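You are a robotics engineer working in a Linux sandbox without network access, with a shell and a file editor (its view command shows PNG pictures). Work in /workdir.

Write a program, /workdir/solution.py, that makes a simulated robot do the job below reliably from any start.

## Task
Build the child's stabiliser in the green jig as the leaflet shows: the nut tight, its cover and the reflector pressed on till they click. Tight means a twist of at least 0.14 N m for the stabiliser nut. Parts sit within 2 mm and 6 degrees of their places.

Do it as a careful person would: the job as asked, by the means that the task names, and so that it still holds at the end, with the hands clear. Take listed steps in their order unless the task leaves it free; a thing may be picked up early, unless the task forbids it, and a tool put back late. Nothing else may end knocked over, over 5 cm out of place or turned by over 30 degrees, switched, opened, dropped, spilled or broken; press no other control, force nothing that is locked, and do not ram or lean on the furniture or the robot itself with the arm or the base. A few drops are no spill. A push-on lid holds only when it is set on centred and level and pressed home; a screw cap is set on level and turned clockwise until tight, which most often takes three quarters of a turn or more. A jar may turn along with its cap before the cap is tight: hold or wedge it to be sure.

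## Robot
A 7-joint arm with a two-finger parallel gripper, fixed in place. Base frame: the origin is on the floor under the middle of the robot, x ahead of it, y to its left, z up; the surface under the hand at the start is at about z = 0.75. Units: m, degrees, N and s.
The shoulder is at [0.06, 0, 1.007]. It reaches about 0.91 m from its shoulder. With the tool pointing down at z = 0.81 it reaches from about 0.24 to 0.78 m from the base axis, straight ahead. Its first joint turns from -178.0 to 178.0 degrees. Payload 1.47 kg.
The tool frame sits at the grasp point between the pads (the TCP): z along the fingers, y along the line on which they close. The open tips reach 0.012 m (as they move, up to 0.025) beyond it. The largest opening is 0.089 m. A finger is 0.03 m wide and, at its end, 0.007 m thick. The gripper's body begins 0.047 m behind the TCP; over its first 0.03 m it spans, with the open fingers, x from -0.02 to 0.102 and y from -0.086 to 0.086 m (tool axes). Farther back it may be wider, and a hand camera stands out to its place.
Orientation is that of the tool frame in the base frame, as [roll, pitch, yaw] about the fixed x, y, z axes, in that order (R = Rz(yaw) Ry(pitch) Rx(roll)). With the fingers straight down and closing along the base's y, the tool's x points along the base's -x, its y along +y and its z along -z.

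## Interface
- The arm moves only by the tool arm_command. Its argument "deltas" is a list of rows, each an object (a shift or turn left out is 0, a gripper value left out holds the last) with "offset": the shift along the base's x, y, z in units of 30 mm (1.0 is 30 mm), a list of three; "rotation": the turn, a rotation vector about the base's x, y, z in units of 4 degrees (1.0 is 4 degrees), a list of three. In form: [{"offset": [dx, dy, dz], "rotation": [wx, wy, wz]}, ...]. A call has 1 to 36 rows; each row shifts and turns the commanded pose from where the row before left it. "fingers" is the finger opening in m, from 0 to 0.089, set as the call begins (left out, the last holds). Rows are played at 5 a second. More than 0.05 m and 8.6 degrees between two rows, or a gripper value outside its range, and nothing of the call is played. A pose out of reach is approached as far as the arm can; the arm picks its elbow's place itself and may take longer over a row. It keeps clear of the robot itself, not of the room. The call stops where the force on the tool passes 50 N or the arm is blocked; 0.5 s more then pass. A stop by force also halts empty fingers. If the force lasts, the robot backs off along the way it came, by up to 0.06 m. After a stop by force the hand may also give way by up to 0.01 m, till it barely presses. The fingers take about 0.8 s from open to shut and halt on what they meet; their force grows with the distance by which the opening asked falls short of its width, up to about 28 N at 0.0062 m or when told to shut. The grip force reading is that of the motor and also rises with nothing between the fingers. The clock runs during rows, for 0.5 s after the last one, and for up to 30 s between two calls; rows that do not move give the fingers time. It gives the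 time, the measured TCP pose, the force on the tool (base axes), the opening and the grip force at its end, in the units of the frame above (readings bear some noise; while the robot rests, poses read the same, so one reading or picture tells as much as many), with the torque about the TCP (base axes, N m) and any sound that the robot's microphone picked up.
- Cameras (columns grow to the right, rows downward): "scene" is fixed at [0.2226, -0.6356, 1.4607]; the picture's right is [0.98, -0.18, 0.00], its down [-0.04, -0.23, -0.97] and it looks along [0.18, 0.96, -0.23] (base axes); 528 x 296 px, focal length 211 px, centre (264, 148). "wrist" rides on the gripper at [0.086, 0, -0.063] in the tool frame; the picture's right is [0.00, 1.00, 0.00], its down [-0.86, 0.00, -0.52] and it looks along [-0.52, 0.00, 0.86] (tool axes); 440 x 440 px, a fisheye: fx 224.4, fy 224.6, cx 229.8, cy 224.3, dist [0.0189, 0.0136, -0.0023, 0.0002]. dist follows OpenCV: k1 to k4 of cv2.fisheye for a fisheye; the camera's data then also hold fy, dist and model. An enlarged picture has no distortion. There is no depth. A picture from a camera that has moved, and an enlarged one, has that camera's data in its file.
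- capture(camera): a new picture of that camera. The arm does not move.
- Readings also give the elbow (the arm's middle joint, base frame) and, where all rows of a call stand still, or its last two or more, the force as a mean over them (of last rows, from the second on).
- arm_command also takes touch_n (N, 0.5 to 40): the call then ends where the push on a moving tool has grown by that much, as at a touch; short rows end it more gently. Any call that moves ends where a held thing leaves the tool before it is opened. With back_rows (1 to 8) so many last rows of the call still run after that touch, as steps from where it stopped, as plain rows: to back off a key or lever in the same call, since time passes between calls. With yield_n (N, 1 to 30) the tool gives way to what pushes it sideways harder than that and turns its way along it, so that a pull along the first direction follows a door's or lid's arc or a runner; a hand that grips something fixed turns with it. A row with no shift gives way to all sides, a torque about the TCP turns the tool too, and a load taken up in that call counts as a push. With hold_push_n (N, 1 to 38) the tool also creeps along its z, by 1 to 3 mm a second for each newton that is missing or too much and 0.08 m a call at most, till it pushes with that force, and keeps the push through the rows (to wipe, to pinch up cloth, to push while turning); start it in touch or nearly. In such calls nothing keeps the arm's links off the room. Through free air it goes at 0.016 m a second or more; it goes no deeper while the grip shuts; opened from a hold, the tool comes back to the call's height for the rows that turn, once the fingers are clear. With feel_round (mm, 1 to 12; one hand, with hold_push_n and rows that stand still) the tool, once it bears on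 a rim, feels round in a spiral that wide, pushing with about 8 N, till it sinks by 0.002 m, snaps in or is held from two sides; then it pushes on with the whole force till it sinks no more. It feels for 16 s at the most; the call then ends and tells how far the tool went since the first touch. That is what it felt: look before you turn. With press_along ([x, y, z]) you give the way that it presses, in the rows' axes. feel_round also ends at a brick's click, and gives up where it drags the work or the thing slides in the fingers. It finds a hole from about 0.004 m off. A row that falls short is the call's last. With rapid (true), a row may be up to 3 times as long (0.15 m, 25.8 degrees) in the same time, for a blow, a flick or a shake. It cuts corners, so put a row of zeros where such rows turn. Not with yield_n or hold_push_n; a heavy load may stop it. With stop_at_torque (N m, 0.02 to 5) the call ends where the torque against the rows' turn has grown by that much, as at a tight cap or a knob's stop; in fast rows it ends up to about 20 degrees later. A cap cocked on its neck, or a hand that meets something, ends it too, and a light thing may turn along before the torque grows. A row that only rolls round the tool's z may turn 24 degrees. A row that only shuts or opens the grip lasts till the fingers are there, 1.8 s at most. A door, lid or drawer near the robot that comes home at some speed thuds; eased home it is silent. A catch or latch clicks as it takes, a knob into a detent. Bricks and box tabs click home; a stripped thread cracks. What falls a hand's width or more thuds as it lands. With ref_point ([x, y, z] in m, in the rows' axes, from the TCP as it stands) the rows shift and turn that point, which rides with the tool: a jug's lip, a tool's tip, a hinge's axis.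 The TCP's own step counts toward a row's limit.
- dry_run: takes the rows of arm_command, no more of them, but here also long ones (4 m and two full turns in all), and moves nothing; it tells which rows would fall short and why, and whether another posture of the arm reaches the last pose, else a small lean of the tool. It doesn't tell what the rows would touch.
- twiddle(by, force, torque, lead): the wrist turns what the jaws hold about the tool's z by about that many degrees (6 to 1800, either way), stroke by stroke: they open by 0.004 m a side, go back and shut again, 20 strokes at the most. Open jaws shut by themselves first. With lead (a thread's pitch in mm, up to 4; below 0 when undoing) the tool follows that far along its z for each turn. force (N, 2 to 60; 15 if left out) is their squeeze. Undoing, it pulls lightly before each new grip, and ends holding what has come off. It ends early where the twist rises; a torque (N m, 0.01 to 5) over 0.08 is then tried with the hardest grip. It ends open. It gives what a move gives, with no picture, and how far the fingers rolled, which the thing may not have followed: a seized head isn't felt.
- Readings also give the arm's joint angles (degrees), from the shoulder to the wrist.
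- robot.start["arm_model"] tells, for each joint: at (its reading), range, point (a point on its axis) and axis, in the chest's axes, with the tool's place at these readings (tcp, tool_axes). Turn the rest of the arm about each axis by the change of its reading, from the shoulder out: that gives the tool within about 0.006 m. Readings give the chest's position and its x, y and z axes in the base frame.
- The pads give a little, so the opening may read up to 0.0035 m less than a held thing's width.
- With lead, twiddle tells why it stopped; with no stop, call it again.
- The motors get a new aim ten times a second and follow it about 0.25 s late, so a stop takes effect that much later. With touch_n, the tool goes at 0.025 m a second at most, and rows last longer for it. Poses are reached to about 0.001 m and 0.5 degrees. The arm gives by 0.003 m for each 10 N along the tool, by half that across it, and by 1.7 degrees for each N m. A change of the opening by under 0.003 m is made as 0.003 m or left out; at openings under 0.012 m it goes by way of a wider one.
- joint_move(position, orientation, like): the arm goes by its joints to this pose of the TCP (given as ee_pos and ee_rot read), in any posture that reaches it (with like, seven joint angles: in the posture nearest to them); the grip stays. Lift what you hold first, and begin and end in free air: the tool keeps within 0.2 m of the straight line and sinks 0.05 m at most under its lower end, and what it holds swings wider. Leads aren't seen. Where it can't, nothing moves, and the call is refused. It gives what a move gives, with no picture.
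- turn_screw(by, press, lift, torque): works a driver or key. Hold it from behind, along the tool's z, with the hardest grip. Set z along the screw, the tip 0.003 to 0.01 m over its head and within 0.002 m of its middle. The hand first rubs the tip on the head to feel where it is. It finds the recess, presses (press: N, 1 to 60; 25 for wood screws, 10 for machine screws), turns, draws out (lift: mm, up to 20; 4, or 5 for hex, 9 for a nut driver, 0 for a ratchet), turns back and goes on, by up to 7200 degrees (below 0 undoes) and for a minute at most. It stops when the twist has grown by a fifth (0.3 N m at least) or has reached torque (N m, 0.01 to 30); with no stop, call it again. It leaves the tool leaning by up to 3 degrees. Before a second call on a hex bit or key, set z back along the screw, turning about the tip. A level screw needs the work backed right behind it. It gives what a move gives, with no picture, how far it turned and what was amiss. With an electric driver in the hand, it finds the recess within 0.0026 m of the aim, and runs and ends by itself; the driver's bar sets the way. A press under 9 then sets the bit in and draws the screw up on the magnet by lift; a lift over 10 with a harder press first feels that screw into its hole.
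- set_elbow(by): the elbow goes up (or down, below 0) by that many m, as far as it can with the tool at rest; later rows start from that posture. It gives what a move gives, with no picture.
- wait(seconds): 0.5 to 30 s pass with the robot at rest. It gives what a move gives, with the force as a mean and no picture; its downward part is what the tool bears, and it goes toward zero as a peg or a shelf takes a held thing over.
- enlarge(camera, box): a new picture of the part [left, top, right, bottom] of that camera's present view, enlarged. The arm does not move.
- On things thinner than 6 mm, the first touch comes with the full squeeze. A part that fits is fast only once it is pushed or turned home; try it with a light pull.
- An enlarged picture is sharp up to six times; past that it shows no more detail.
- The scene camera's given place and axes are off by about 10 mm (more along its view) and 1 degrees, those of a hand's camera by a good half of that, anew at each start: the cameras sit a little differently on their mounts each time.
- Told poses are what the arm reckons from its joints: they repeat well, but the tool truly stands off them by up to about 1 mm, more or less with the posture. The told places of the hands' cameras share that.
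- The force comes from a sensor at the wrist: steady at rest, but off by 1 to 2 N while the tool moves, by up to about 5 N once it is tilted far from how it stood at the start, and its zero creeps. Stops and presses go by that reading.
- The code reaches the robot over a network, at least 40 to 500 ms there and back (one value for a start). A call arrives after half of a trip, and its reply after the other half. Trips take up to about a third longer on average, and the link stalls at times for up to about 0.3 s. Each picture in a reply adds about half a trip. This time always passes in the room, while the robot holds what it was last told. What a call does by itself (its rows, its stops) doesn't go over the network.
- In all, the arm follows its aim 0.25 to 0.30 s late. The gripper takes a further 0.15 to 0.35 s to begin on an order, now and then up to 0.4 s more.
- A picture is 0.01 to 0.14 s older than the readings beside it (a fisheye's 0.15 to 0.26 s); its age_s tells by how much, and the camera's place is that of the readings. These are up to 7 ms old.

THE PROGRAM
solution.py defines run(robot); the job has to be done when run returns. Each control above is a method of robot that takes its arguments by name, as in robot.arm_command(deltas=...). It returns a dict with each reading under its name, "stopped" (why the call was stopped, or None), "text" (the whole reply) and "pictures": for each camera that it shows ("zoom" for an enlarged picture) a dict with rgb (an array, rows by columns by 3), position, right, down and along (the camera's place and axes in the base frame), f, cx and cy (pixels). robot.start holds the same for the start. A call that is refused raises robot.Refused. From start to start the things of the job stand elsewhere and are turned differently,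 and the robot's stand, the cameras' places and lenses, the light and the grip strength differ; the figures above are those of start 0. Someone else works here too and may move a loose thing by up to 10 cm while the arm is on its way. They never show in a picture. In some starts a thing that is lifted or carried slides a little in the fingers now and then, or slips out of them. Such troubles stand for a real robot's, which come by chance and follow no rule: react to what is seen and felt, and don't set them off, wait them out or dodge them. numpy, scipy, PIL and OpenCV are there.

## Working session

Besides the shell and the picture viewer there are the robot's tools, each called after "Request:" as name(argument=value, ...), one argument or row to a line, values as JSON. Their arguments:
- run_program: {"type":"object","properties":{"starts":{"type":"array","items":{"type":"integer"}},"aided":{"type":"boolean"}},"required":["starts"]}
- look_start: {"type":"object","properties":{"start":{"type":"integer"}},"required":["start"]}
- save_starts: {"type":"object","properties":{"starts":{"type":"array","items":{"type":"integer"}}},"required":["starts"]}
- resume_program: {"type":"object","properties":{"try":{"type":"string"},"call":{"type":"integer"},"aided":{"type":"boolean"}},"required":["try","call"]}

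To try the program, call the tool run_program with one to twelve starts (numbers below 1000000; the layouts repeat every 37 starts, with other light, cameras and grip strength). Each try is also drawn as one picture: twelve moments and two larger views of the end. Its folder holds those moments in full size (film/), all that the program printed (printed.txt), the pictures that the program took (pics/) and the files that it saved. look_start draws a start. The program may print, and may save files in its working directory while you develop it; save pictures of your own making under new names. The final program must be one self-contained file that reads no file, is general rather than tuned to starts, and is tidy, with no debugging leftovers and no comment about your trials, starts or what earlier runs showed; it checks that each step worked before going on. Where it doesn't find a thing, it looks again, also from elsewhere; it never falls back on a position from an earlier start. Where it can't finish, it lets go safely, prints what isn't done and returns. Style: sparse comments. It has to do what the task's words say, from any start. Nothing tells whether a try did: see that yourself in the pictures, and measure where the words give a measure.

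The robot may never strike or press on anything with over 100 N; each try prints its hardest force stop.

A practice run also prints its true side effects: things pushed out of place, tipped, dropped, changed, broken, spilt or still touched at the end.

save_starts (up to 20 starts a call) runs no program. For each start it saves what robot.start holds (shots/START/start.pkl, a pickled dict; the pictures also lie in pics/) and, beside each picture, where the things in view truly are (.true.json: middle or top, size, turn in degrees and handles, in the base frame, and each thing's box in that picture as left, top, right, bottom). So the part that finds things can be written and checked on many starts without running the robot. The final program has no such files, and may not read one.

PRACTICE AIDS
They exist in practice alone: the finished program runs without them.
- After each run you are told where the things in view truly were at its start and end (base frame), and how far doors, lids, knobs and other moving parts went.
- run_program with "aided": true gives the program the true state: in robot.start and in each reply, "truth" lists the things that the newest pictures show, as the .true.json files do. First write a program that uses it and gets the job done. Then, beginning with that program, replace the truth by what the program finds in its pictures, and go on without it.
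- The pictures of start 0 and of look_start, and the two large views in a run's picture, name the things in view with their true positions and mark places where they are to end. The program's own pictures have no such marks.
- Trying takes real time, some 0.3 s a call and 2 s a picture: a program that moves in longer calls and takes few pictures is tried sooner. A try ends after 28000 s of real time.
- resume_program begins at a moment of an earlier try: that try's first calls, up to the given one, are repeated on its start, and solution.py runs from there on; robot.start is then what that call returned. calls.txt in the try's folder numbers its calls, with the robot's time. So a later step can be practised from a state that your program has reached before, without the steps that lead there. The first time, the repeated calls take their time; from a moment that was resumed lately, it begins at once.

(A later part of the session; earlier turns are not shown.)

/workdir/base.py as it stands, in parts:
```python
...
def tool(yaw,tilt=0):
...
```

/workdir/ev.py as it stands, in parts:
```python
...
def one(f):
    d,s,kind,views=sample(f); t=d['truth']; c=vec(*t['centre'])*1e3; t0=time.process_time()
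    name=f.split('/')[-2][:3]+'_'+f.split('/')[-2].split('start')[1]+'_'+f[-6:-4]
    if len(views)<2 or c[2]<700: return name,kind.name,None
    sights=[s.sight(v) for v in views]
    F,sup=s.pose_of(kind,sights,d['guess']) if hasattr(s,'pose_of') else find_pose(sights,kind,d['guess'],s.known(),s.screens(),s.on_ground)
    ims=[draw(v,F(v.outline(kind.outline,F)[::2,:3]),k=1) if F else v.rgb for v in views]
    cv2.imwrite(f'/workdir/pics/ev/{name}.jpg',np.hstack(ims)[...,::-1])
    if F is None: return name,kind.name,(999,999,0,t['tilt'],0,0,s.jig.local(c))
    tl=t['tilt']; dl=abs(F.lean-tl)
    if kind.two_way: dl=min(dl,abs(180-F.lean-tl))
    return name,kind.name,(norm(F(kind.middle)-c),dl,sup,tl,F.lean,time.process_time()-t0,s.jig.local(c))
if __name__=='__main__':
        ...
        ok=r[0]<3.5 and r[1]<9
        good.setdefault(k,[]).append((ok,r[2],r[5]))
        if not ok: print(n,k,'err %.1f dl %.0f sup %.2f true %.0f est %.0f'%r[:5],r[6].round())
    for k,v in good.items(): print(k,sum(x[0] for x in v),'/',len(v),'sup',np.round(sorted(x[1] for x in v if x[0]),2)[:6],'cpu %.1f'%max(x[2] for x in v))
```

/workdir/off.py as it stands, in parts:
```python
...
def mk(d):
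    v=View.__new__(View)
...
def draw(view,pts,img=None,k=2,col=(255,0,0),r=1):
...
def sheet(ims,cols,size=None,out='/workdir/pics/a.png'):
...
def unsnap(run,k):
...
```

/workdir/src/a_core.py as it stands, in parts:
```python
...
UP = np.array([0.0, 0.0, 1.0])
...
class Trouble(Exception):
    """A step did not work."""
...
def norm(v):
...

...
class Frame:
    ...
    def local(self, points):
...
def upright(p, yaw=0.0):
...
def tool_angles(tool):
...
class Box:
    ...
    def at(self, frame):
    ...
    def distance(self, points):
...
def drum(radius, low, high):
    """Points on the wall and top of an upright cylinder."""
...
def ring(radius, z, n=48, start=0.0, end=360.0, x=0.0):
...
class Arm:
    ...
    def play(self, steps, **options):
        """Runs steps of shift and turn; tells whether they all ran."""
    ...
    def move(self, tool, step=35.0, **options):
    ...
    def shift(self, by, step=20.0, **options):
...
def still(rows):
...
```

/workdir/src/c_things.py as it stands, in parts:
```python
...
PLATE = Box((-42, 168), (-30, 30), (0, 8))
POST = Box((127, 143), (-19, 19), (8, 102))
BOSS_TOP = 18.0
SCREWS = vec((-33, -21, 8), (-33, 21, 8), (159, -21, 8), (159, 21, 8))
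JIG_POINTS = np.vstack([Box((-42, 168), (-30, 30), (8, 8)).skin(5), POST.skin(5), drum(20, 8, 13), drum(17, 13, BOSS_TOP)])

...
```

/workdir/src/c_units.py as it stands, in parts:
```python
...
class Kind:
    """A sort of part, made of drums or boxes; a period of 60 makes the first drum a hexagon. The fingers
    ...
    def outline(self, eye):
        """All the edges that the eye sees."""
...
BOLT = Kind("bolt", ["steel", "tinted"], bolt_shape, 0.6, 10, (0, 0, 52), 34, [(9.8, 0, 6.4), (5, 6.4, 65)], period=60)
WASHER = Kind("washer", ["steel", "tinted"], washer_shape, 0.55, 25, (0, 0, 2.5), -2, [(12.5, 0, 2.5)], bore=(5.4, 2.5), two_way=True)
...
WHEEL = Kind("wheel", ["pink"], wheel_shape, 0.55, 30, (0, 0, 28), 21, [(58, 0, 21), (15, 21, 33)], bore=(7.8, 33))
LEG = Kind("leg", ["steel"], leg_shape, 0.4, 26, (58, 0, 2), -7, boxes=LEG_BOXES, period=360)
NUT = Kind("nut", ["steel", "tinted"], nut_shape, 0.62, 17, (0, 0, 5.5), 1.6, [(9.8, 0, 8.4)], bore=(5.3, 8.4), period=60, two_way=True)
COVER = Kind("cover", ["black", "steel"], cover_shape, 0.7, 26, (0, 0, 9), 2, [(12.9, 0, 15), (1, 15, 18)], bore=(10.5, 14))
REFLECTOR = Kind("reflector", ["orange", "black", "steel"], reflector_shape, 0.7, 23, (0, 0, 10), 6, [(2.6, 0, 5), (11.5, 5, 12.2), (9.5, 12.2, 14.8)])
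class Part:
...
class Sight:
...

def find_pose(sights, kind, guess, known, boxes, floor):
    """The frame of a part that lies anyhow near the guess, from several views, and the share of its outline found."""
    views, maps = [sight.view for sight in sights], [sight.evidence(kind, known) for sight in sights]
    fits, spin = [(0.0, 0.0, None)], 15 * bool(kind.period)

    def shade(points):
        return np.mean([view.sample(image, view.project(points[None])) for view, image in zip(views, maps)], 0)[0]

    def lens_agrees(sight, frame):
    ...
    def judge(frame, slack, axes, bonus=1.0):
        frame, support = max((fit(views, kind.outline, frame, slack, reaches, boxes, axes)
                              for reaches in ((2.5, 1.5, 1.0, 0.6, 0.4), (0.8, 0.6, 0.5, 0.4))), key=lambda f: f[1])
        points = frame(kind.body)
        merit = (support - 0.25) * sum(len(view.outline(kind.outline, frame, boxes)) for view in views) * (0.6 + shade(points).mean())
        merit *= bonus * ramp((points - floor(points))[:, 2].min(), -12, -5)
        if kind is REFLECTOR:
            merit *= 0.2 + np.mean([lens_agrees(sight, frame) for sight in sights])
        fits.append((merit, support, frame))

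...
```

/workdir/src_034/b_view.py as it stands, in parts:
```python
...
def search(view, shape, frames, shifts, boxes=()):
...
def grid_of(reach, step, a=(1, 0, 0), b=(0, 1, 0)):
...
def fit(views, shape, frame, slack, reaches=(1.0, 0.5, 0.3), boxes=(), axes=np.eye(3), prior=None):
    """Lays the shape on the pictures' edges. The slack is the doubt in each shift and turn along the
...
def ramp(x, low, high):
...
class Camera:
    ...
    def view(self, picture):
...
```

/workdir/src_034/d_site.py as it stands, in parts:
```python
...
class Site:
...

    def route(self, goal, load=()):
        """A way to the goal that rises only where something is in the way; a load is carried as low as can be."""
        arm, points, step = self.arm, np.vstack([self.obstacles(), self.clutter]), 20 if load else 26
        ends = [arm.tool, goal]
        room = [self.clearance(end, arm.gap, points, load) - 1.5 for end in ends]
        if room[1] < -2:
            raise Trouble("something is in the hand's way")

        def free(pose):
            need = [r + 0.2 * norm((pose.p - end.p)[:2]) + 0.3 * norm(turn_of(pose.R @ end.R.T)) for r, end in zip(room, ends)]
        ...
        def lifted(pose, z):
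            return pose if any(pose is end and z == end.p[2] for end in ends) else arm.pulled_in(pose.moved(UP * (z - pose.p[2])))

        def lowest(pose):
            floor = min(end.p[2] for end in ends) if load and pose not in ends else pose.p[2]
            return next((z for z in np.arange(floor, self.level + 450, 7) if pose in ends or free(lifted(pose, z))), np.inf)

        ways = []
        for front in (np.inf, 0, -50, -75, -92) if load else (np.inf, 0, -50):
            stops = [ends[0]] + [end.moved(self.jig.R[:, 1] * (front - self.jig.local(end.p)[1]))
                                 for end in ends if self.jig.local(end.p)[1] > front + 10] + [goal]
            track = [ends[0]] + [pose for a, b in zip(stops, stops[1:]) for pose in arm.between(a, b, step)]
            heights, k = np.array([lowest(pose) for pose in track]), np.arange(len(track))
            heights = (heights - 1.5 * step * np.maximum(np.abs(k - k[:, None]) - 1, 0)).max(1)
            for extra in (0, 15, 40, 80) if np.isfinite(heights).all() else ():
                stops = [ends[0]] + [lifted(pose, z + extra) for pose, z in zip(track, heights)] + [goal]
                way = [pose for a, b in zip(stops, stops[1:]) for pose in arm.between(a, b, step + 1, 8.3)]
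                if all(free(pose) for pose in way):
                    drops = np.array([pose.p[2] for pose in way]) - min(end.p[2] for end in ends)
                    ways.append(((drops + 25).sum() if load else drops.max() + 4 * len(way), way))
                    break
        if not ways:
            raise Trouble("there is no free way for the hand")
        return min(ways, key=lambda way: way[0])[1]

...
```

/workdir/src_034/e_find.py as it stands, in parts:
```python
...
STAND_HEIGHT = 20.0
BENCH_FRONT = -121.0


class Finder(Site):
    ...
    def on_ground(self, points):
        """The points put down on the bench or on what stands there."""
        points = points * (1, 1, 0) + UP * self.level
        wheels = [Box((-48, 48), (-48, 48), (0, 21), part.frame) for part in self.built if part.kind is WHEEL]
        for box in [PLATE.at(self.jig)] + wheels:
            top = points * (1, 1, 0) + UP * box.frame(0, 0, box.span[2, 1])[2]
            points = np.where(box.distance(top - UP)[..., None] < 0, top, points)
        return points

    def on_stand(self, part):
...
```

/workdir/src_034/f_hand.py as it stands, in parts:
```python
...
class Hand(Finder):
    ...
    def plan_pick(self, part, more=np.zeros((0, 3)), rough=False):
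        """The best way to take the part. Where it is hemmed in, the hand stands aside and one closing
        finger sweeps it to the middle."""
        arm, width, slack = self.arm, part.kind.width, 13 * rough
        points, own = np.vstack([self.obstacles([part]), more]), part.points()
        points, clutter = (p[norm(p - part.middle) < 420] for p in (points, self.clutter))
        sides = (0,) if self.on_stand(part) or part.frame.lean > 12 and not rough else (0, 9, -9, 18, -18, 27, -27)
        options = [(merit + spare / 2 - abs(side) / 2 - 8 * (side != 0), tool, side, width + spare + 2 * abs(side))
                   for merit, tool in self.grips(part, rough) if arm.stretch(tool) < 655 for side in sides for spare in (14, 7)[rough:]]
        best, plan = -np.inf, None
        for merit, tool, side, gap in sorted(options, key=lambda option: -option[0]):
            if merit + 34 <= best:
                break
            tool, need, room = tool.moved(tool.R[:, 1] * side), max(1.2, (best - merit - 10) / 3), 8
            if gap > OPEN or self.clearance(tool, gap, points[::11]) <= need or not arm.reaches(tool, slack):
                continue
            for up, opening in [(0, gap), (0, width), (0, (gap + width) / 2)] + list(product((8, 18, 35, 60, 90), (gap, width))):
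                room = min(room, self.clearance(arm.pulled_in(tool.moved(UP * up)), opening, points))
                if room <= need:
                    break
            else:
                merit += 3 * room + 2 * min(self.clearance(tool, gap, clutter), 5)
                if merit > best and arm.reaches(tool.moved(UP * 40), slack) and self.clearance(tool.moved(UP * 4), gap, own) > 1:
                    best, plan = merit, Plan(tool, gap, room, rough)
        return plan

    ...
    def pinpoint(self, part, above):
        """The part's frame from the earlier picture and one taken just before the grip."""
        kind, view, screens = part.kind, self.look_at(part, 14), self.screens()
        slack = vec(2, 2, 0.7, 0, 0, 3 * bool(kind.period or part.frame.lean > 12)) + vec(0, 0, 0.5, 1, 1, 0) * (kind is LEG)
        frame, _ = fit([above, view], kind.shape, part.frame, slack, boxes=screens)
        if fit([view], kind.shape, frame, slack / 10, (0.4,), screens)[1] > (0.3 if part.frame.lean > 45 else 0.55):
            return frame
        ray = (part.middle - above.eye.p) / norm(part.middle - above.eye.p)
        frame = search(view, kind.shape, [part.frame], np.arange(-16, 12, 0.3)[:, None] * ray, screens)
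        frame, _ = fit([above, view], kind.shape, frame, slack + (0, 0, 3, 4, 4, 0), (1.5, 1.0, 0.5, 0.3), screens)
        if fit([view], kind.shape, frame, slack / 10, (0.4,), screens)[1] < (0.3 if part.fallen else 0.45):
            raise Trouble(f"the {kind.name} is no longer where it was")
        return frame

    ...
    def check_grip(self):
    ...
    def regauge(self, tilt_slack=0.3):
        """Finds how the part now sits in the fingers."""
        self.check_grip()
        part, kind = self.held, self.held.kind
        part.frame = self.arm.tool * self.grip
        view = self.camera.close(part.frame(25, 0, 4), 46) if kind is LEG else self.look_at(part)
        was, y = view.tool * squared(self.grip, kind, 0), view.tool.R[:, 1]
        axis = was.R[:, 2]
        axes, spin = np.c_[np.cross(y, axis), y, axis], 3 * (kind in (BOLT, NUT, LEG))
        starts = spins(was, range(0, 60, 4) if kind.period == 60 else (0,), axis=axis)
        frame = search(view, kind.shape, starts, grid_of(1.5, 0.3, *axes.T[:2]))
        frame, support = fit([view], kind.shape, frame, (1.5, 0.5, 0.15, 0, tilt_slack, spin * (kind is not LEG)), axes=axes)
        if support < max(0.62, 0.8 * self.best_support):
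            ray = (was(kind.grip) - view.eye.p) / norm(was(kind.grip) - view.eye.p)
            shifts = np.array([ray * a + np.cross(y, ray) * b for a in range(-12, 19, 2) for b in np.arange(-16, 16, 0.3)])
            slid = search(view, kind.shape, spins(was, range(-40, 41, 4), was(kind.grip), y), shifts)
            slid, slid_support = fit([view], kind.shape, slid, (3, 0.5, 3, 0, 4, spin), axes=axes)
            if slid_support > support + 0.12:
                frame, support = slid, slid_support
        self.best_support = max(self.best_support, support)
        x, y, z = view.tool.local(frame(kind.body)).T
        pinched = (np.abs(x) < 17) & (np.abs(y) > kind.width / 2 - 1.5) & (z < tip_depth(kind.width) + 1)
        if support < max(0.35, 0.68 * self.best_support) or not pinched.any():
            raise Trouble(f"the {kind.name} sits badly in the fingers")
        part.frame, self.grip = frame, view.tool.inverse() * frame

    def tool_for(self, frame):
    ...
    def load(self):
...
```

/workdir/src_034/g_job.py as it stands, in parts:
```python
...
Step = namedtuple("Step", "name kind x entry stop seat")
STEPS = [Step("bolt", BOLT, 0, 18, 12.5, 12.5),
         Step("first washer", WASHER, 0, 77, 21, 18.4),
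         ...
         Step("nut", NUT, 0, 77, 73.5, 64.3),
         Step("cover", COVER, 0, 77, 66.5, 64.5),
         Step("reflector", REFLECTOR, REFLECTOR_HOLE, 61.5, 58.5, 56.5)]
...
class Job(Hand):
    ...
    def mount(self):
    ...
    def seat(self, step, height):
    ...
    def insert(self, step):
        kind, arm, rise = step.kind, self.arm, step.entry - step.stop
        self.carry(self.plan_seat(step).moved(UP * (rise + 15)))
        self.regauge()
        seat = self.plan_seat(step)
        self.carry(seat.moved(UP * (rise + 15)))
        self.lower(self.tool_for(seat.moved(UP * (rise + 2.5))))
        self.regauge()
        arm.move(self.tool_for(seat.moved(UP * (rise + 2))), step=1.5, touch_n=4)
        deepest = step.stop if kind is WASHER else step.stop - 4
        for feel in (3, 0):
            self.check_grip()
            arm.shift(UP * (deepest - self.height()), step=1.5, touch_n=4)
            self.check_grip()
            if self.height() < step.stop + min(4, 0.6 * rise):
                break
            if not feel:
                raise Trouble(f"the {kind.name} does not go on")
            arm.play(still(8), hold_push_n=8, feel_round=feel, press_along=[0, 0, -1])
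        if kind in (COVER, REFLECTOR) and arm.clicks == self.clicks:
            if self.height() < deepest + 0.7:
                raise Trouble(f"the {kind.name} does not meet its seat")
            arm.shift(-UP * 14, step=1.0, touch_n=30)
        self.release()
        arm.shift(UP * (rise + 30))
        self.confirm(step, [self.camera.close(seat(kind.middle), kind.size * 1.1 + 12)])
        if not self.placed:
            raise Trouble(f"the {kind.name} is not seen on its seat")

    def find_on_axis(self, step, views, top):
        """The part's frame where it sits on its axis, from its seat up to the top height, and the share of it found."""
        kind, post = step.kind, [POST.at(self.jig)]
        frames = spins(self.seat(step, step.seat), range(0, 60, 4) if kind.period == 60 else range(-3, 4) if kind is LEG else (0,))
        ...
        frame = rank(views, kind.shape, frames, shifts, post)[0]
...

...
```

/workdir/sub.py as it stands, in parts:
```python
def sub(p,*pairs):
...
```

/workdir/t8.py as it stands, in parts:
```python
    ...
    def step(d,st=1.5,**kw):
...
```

```bash
cd /workdir && python3 - <<'E'
from sub import sub
sub('src/c_units.py',
('''LEG = Kind("leg"''','''# Between hub and rim the wheel is sunk.
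RECESS, RECESS_FLOOR = 44.0, 13.8
WHEEL.body = np.vstack([WHEEL.body[norm(WHEEL.body[:, :2]) > RECESS], drum(15, RECESS_FLOOR, 33), ring(RECESS, 21, 120)[:, :3],
                        *(ring(r, RECESS_FLOOR, int(r))[:, :3] for r in (22, 30, 38))])
LEG = Kind("leg"'''),
('''        points = frame(kind.body)
        merit = (support - 0.25) * sum(len(view.outline(kind.outline, frame, boxes)) for view in views) * (0.6 + shade(points).mean())
''','''        points = frame(kind.body)
        shown = shade(points).mean()
        merit = (support - 0.25) * sum(len(view.outline(kind.outline, frame, boxes)) for view in views) * (0.6 + shown)
'''),
("        fits.append((merit, support, frame))","        fits.append((merit, support * ramp(shown, -0.1, 0.2), frame)); SHOWN[id(frame)] = shown"),
("def find_pose(","SHOWN = {}\ndef find_pose("))
sub('src/e_find.py',
('''        points = points * (1, 1, 0) + UP * self.level
        wheels = [Box((-48, 48), (-48, 48), (0, 21), part.frame) for part in self.built if part.kind is WHEEL]
        for box in [PLATE.at(self.jig)] + wheels:
            top = points * (1, 1, 0) + UP * box.frame(0, 0, box.span[2, 1])[2]
            points = np.where(box.distance(top - UP)[..., None] < 0, top, points)
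        return points
''','''        points = points * (1, 1, 0) + UP * self.level
        heights = self.level + 8 * (PLATE.at(self.jig).distance(points + UP) < 0)
        for wheel in (part.frame.p for part in self.built if part.kind is WHEEL):
            away = norm((points - wheel)[..., :2])
            heights = np.where(away < 56, wheel[2] + np.where(away < RECESS, RECESS_FLOOR, 21), heights)
        return points + UP * (heights - self.level)[..., None]
'''))
sub('src/d_site.py',
('''                    drops = np.array([pose.p[2] for pose in way]) - min(end.p[2] for end in ends)
                    ways.append(((drops + 25).sum() if load else drops.max() + 4 * len(way), way))
''','''                    ways.append((sum(self.peril(pose, load[0]) if load else 4 for pose in way) + (not load) * max(pose.p[2] for pose in way), way))
'''),
('''    def route(self, goal, load=()):
        """A way to the goal that rises only where something is in the way; a load is carried as low as can be."""''',
'''    def peril(self, tool, box):
        """Grows with the chance that a thing which slips here rolls off the bench."""
        _, inward, height = self.jig.local(tool(box.frame(box.middle)))
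        scatter = 12 + max(height - 35, 0)
        return scatter / (scatter + max(inward - BENCH_FRONT, 0))

    def route(self, goal, load=()):
        """A way to the goal that rises only where something is in the way; a load is kept low and away from the edge."""'''),
("for front in (np.inf, 0, -50, -75, -92) if load else (np.inf, 0, -50):","for front in (np.inf, 0, -30, -50, -70) if load else (np.inf, 0, -50):"))
sub('src/e_find.py',("BENCH_FRONT = -121.0\n",""))
sub('src/c_things.py',("BOSS_TOP = 18.0\n","BOSS_TOP = 18.0\nBENCH_FRONT = -121.0\n"))
sub('src/f_hand.py',
('''        points, clutter = (p[norm(p - part.middle) < 420] for p in (points, self.clutter))
''','''        points = points[points[:, 2] > self.on_ground(part.frame(part.kind.grip))[2] + 0.5]
        points, clutter = (p[norm(p - part.middle) < 420] for p in (points, self.clutter))
'''),
('''        frame, _ = fit([above, view], kind.shape, part.frame, slack, boxes=screens)
''','''        frame = search(view, kind.shape, [part.frame], grid_of(2.1, 0.15), screens)
        frame, _ = fit([above, view], kind.shape, frame, slack, (0.7, 0.4, 0.3), screens, prior=part.frame)
'''),
('''        frame = search(view, kind.shape, starts, grid_of(1.5, 0.3, *axes.T[:2]))
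        frame, support = fit([view], kind.shape, frame, (1.5, 0.5, 0.15, 0, tilt_slack, spin * (kind is not LEG)), axes=axes)
        if support < max(0.62, 0.8 * self.best_support):
''','''        frame = search(view, kind.shape, starts, grid_of(2, 0.2, *axes.T[:2]))
        slack = (1.5, 0.5, 1.0 if kind is WASHER else 0.15, 0, tilt_slack, spin * (kind is not LEG))
        frame, support = fit([view], kind.shape, frame, slack, (0.6, 0.4, 0.3), axes=axes)
        moved = self.best_support > 0 and norm(frame(kind.grip) - was(kind.grip)) > 1.5
        if moved or support < max(0.62, 0.85 * self.best_support):
'''),
('''            slid, slid_support = fit([view], kind.shape, slid, (3, 0.5, 3, 0, 4, spin), axes=axes)
            if slid_support > support + 0.12:
''','''            slid, slid_support = fit([view], kind.shape, slid, (3, 0.5, 3, 0, 4, spin), (0.6, 0.4, 0.3), axes=axes)
            if slid_support > support + (0.02 if self.best_support else 0.12):
'''))
sub('src/g_job.py',
('''         Step("cover", COVER, 0, 77, 66.5, 64.5),''','''         Step("cover", COVER, 0, 73, 66.2, 64.5),'''),
('''Step("bolt", BOLT, 0, 18, 12.5, 12.5)''','''Step("bolt", BOLT, 0, 17.3, 12.5, 12.5)'''),
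('''        self.regauge()
        arm.move(self.tool_for(seat.moved(UP * (rise + 2))), step=1.5, touch_n=4)
        deepest = step.stop if kind is WASHER else step.stop - 4
        for feel in (3, 0):
            self.check_grip()
            arm.shift(UP * (deepest - self.height()), step=1.5, touch_n=4)
            self.check_grip()
            if self.height() < step.stop + min(4, 0.6 * rise):
                break
            if not feel:
                raise Trouble(f"the {kind.name} does not go on")
            arm.play(still(8), hold_push_n=8, feel_round=feel, press_along=[0, 0, -1])
        if kind in (COVER, REFLECTOR) and arm.clicks == self.clicks:
            if self.height() < deepest + 0.7:
''','''        for attempt in range(3):
            self.regauge()
            arm.move(self.tool_for(seat.moved(UP * (rise + 2))), step=1.5, touch_n=4)
            if self.slide_on(step, attempt == 0):
                break
            arm.shift(UP * max(2, step.entry + 3 - self.height()), step=3)
        else:
            raise Trouble(f"the {kind.name} does not go on")
        if kind in (COVER, REFLECTOR) and arm.clicks == self.clicks:
            if self.height() < step.stop - 3.3:
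'''),
('''    def find_on_axis(self, step, views, top):''','''    def descend(self, step):
        """Lowers the part till it touches; gives how far it is from its stop."""
        self.check_grip()
        self.arm.shift(UP * (step.stop - 4 * (step.kind is not WASHER) - self.height()), step=1.5, touch_n=4)
        self.check_grip()
        return self.height() - step.stop

    def slide_on(self, step, first):
        """Tells whether the part got down to its stop. One that touches at another height than
        expected sits nearer to or farther from the camera than it seemed."""
        arm, rise = self.arm, step.entry - step.stop
        short = self.descend(step)
        if short < min(4, 0.3 * rise):
            return True
        if first and short > 0.6 * rise and 1.5 < abs(short - rise) < 7:
            ray = self.grip(step.kind.grip) - self.camera.mount.p
            self.grip = self.grip.moved(ray * (rise - short) / (arm.tool.R[2] @ ray))
            return False
        arm.play(still(8), hold_push_n=8, feel_round=3, press_along=[0, 0, -1])
        if not arm.reply["stopped"] and self.height() > step.stop + short - 1.5:
            return False
        return arm.clicks > self.clicks or self.descend(step) < min(4, 0.6 * rise)

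    def find_on_axis(self, step, views, top):'''))
E
sed -i 's/return name,kind.name,(norm(F(kind.middle)-c),dl,sup,tl,F.lean,time.process_time()-t0,s.jig.local(c))/return name,kind.name,(norm(F(kind.middle)-c),dl,sup,tl,F.lean,time.process_time()-t0,s.jig.local(c),SHOWN.get(id(F),9) if "SHOWN" in globals() else 9)/; s/good.setdefault(k,\[\]).append((ok,r\[2\],r\[5\]))/good.setdefault(k,[]).append((ok,r[2],r[5],r[-1] if len(r)>7 else 9))/' ev.py
sed -i "s/'cpu %.1f'%max(x\[2\] for x in v))/'cpu %.1f'%max(x[2] for x in v),'shown',np.round(sorted(x[3] for x in v if x[0]),2)[:4])/" ev.py
cat > t29.py <<'E'
from off import *
s=unsnap('034_start0',2)
F=upright(s.jig(-10.4,25.5,34.7)); p=Part(WASHER,F,True); t=time.time()
for r in (0,1):
    pl=s.plan_pick(p,rough=bool(r)); print(pl and (np.round(tool_angles(pl.tool)),pl.gap,pl.room,pl.tool.local(F(WASHER.grip))),time.time()-t)
s=unsnap('034_start9',2)
for p in s.loose: print(p.kind.name,s.jig.local(p.frame.p))
print(s.jig.local(s.arm.tool.p),tool_angles(s.arm.tool),s.arm.gap,s.jig.local(s.failed_grips[-1].p),tool_angles(s.failed_grips[-1]),s.jig.local(s.leaflet.p),s.jig.yaw)
E
python3 t29.py
```

```text
None 1.594510793685913
None 4.365051031112671
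nut [-218.42  164.45    0.16]
cover [-133.5  -78.5    0. ]
reflector [406.5  59.5   0. ]
[-229.63   98.93   95.93] (np.float64(30.774118070969905), np.float64(15.000021816641112)) 24.0 [-219.2   169.42   28.98] (np.float64(54.08555799201923), np.float64(10.0)) [64.7  67.23  0.  ] -44.81735140300849
```

```bash
cd /workdir && cat > t30.py <<'E'
from off import *
ims=[]
for f in (glob.glob('runs/034_start7/o*wheel_measure*')[0],glob.glob('runs/034_start7/o*wheel_pinpoint*')[0]):
    r,b=f.rsplit('/',1); d,_,F=pickle.load(open(f'{r}/v{b[1:4]}.pkl','rb')); v=mk(d); F=Frame(*F)
    img=draw(v,F(ring(44,21,60)[:,:3]),k=1.7,col=(0,0,255)); img=draw(v,F(ring(44,13.8,60)[:,:3]),img,k=1.7,col=(0,255,0)); img=draw(v,F(ring(15,13.8,30)[:,:3]),img,k=1.7,col=(0,255,0)); ims.append(img)
sheet(ims,2)
E
python3 t30.py
```

```text
(no output)
```

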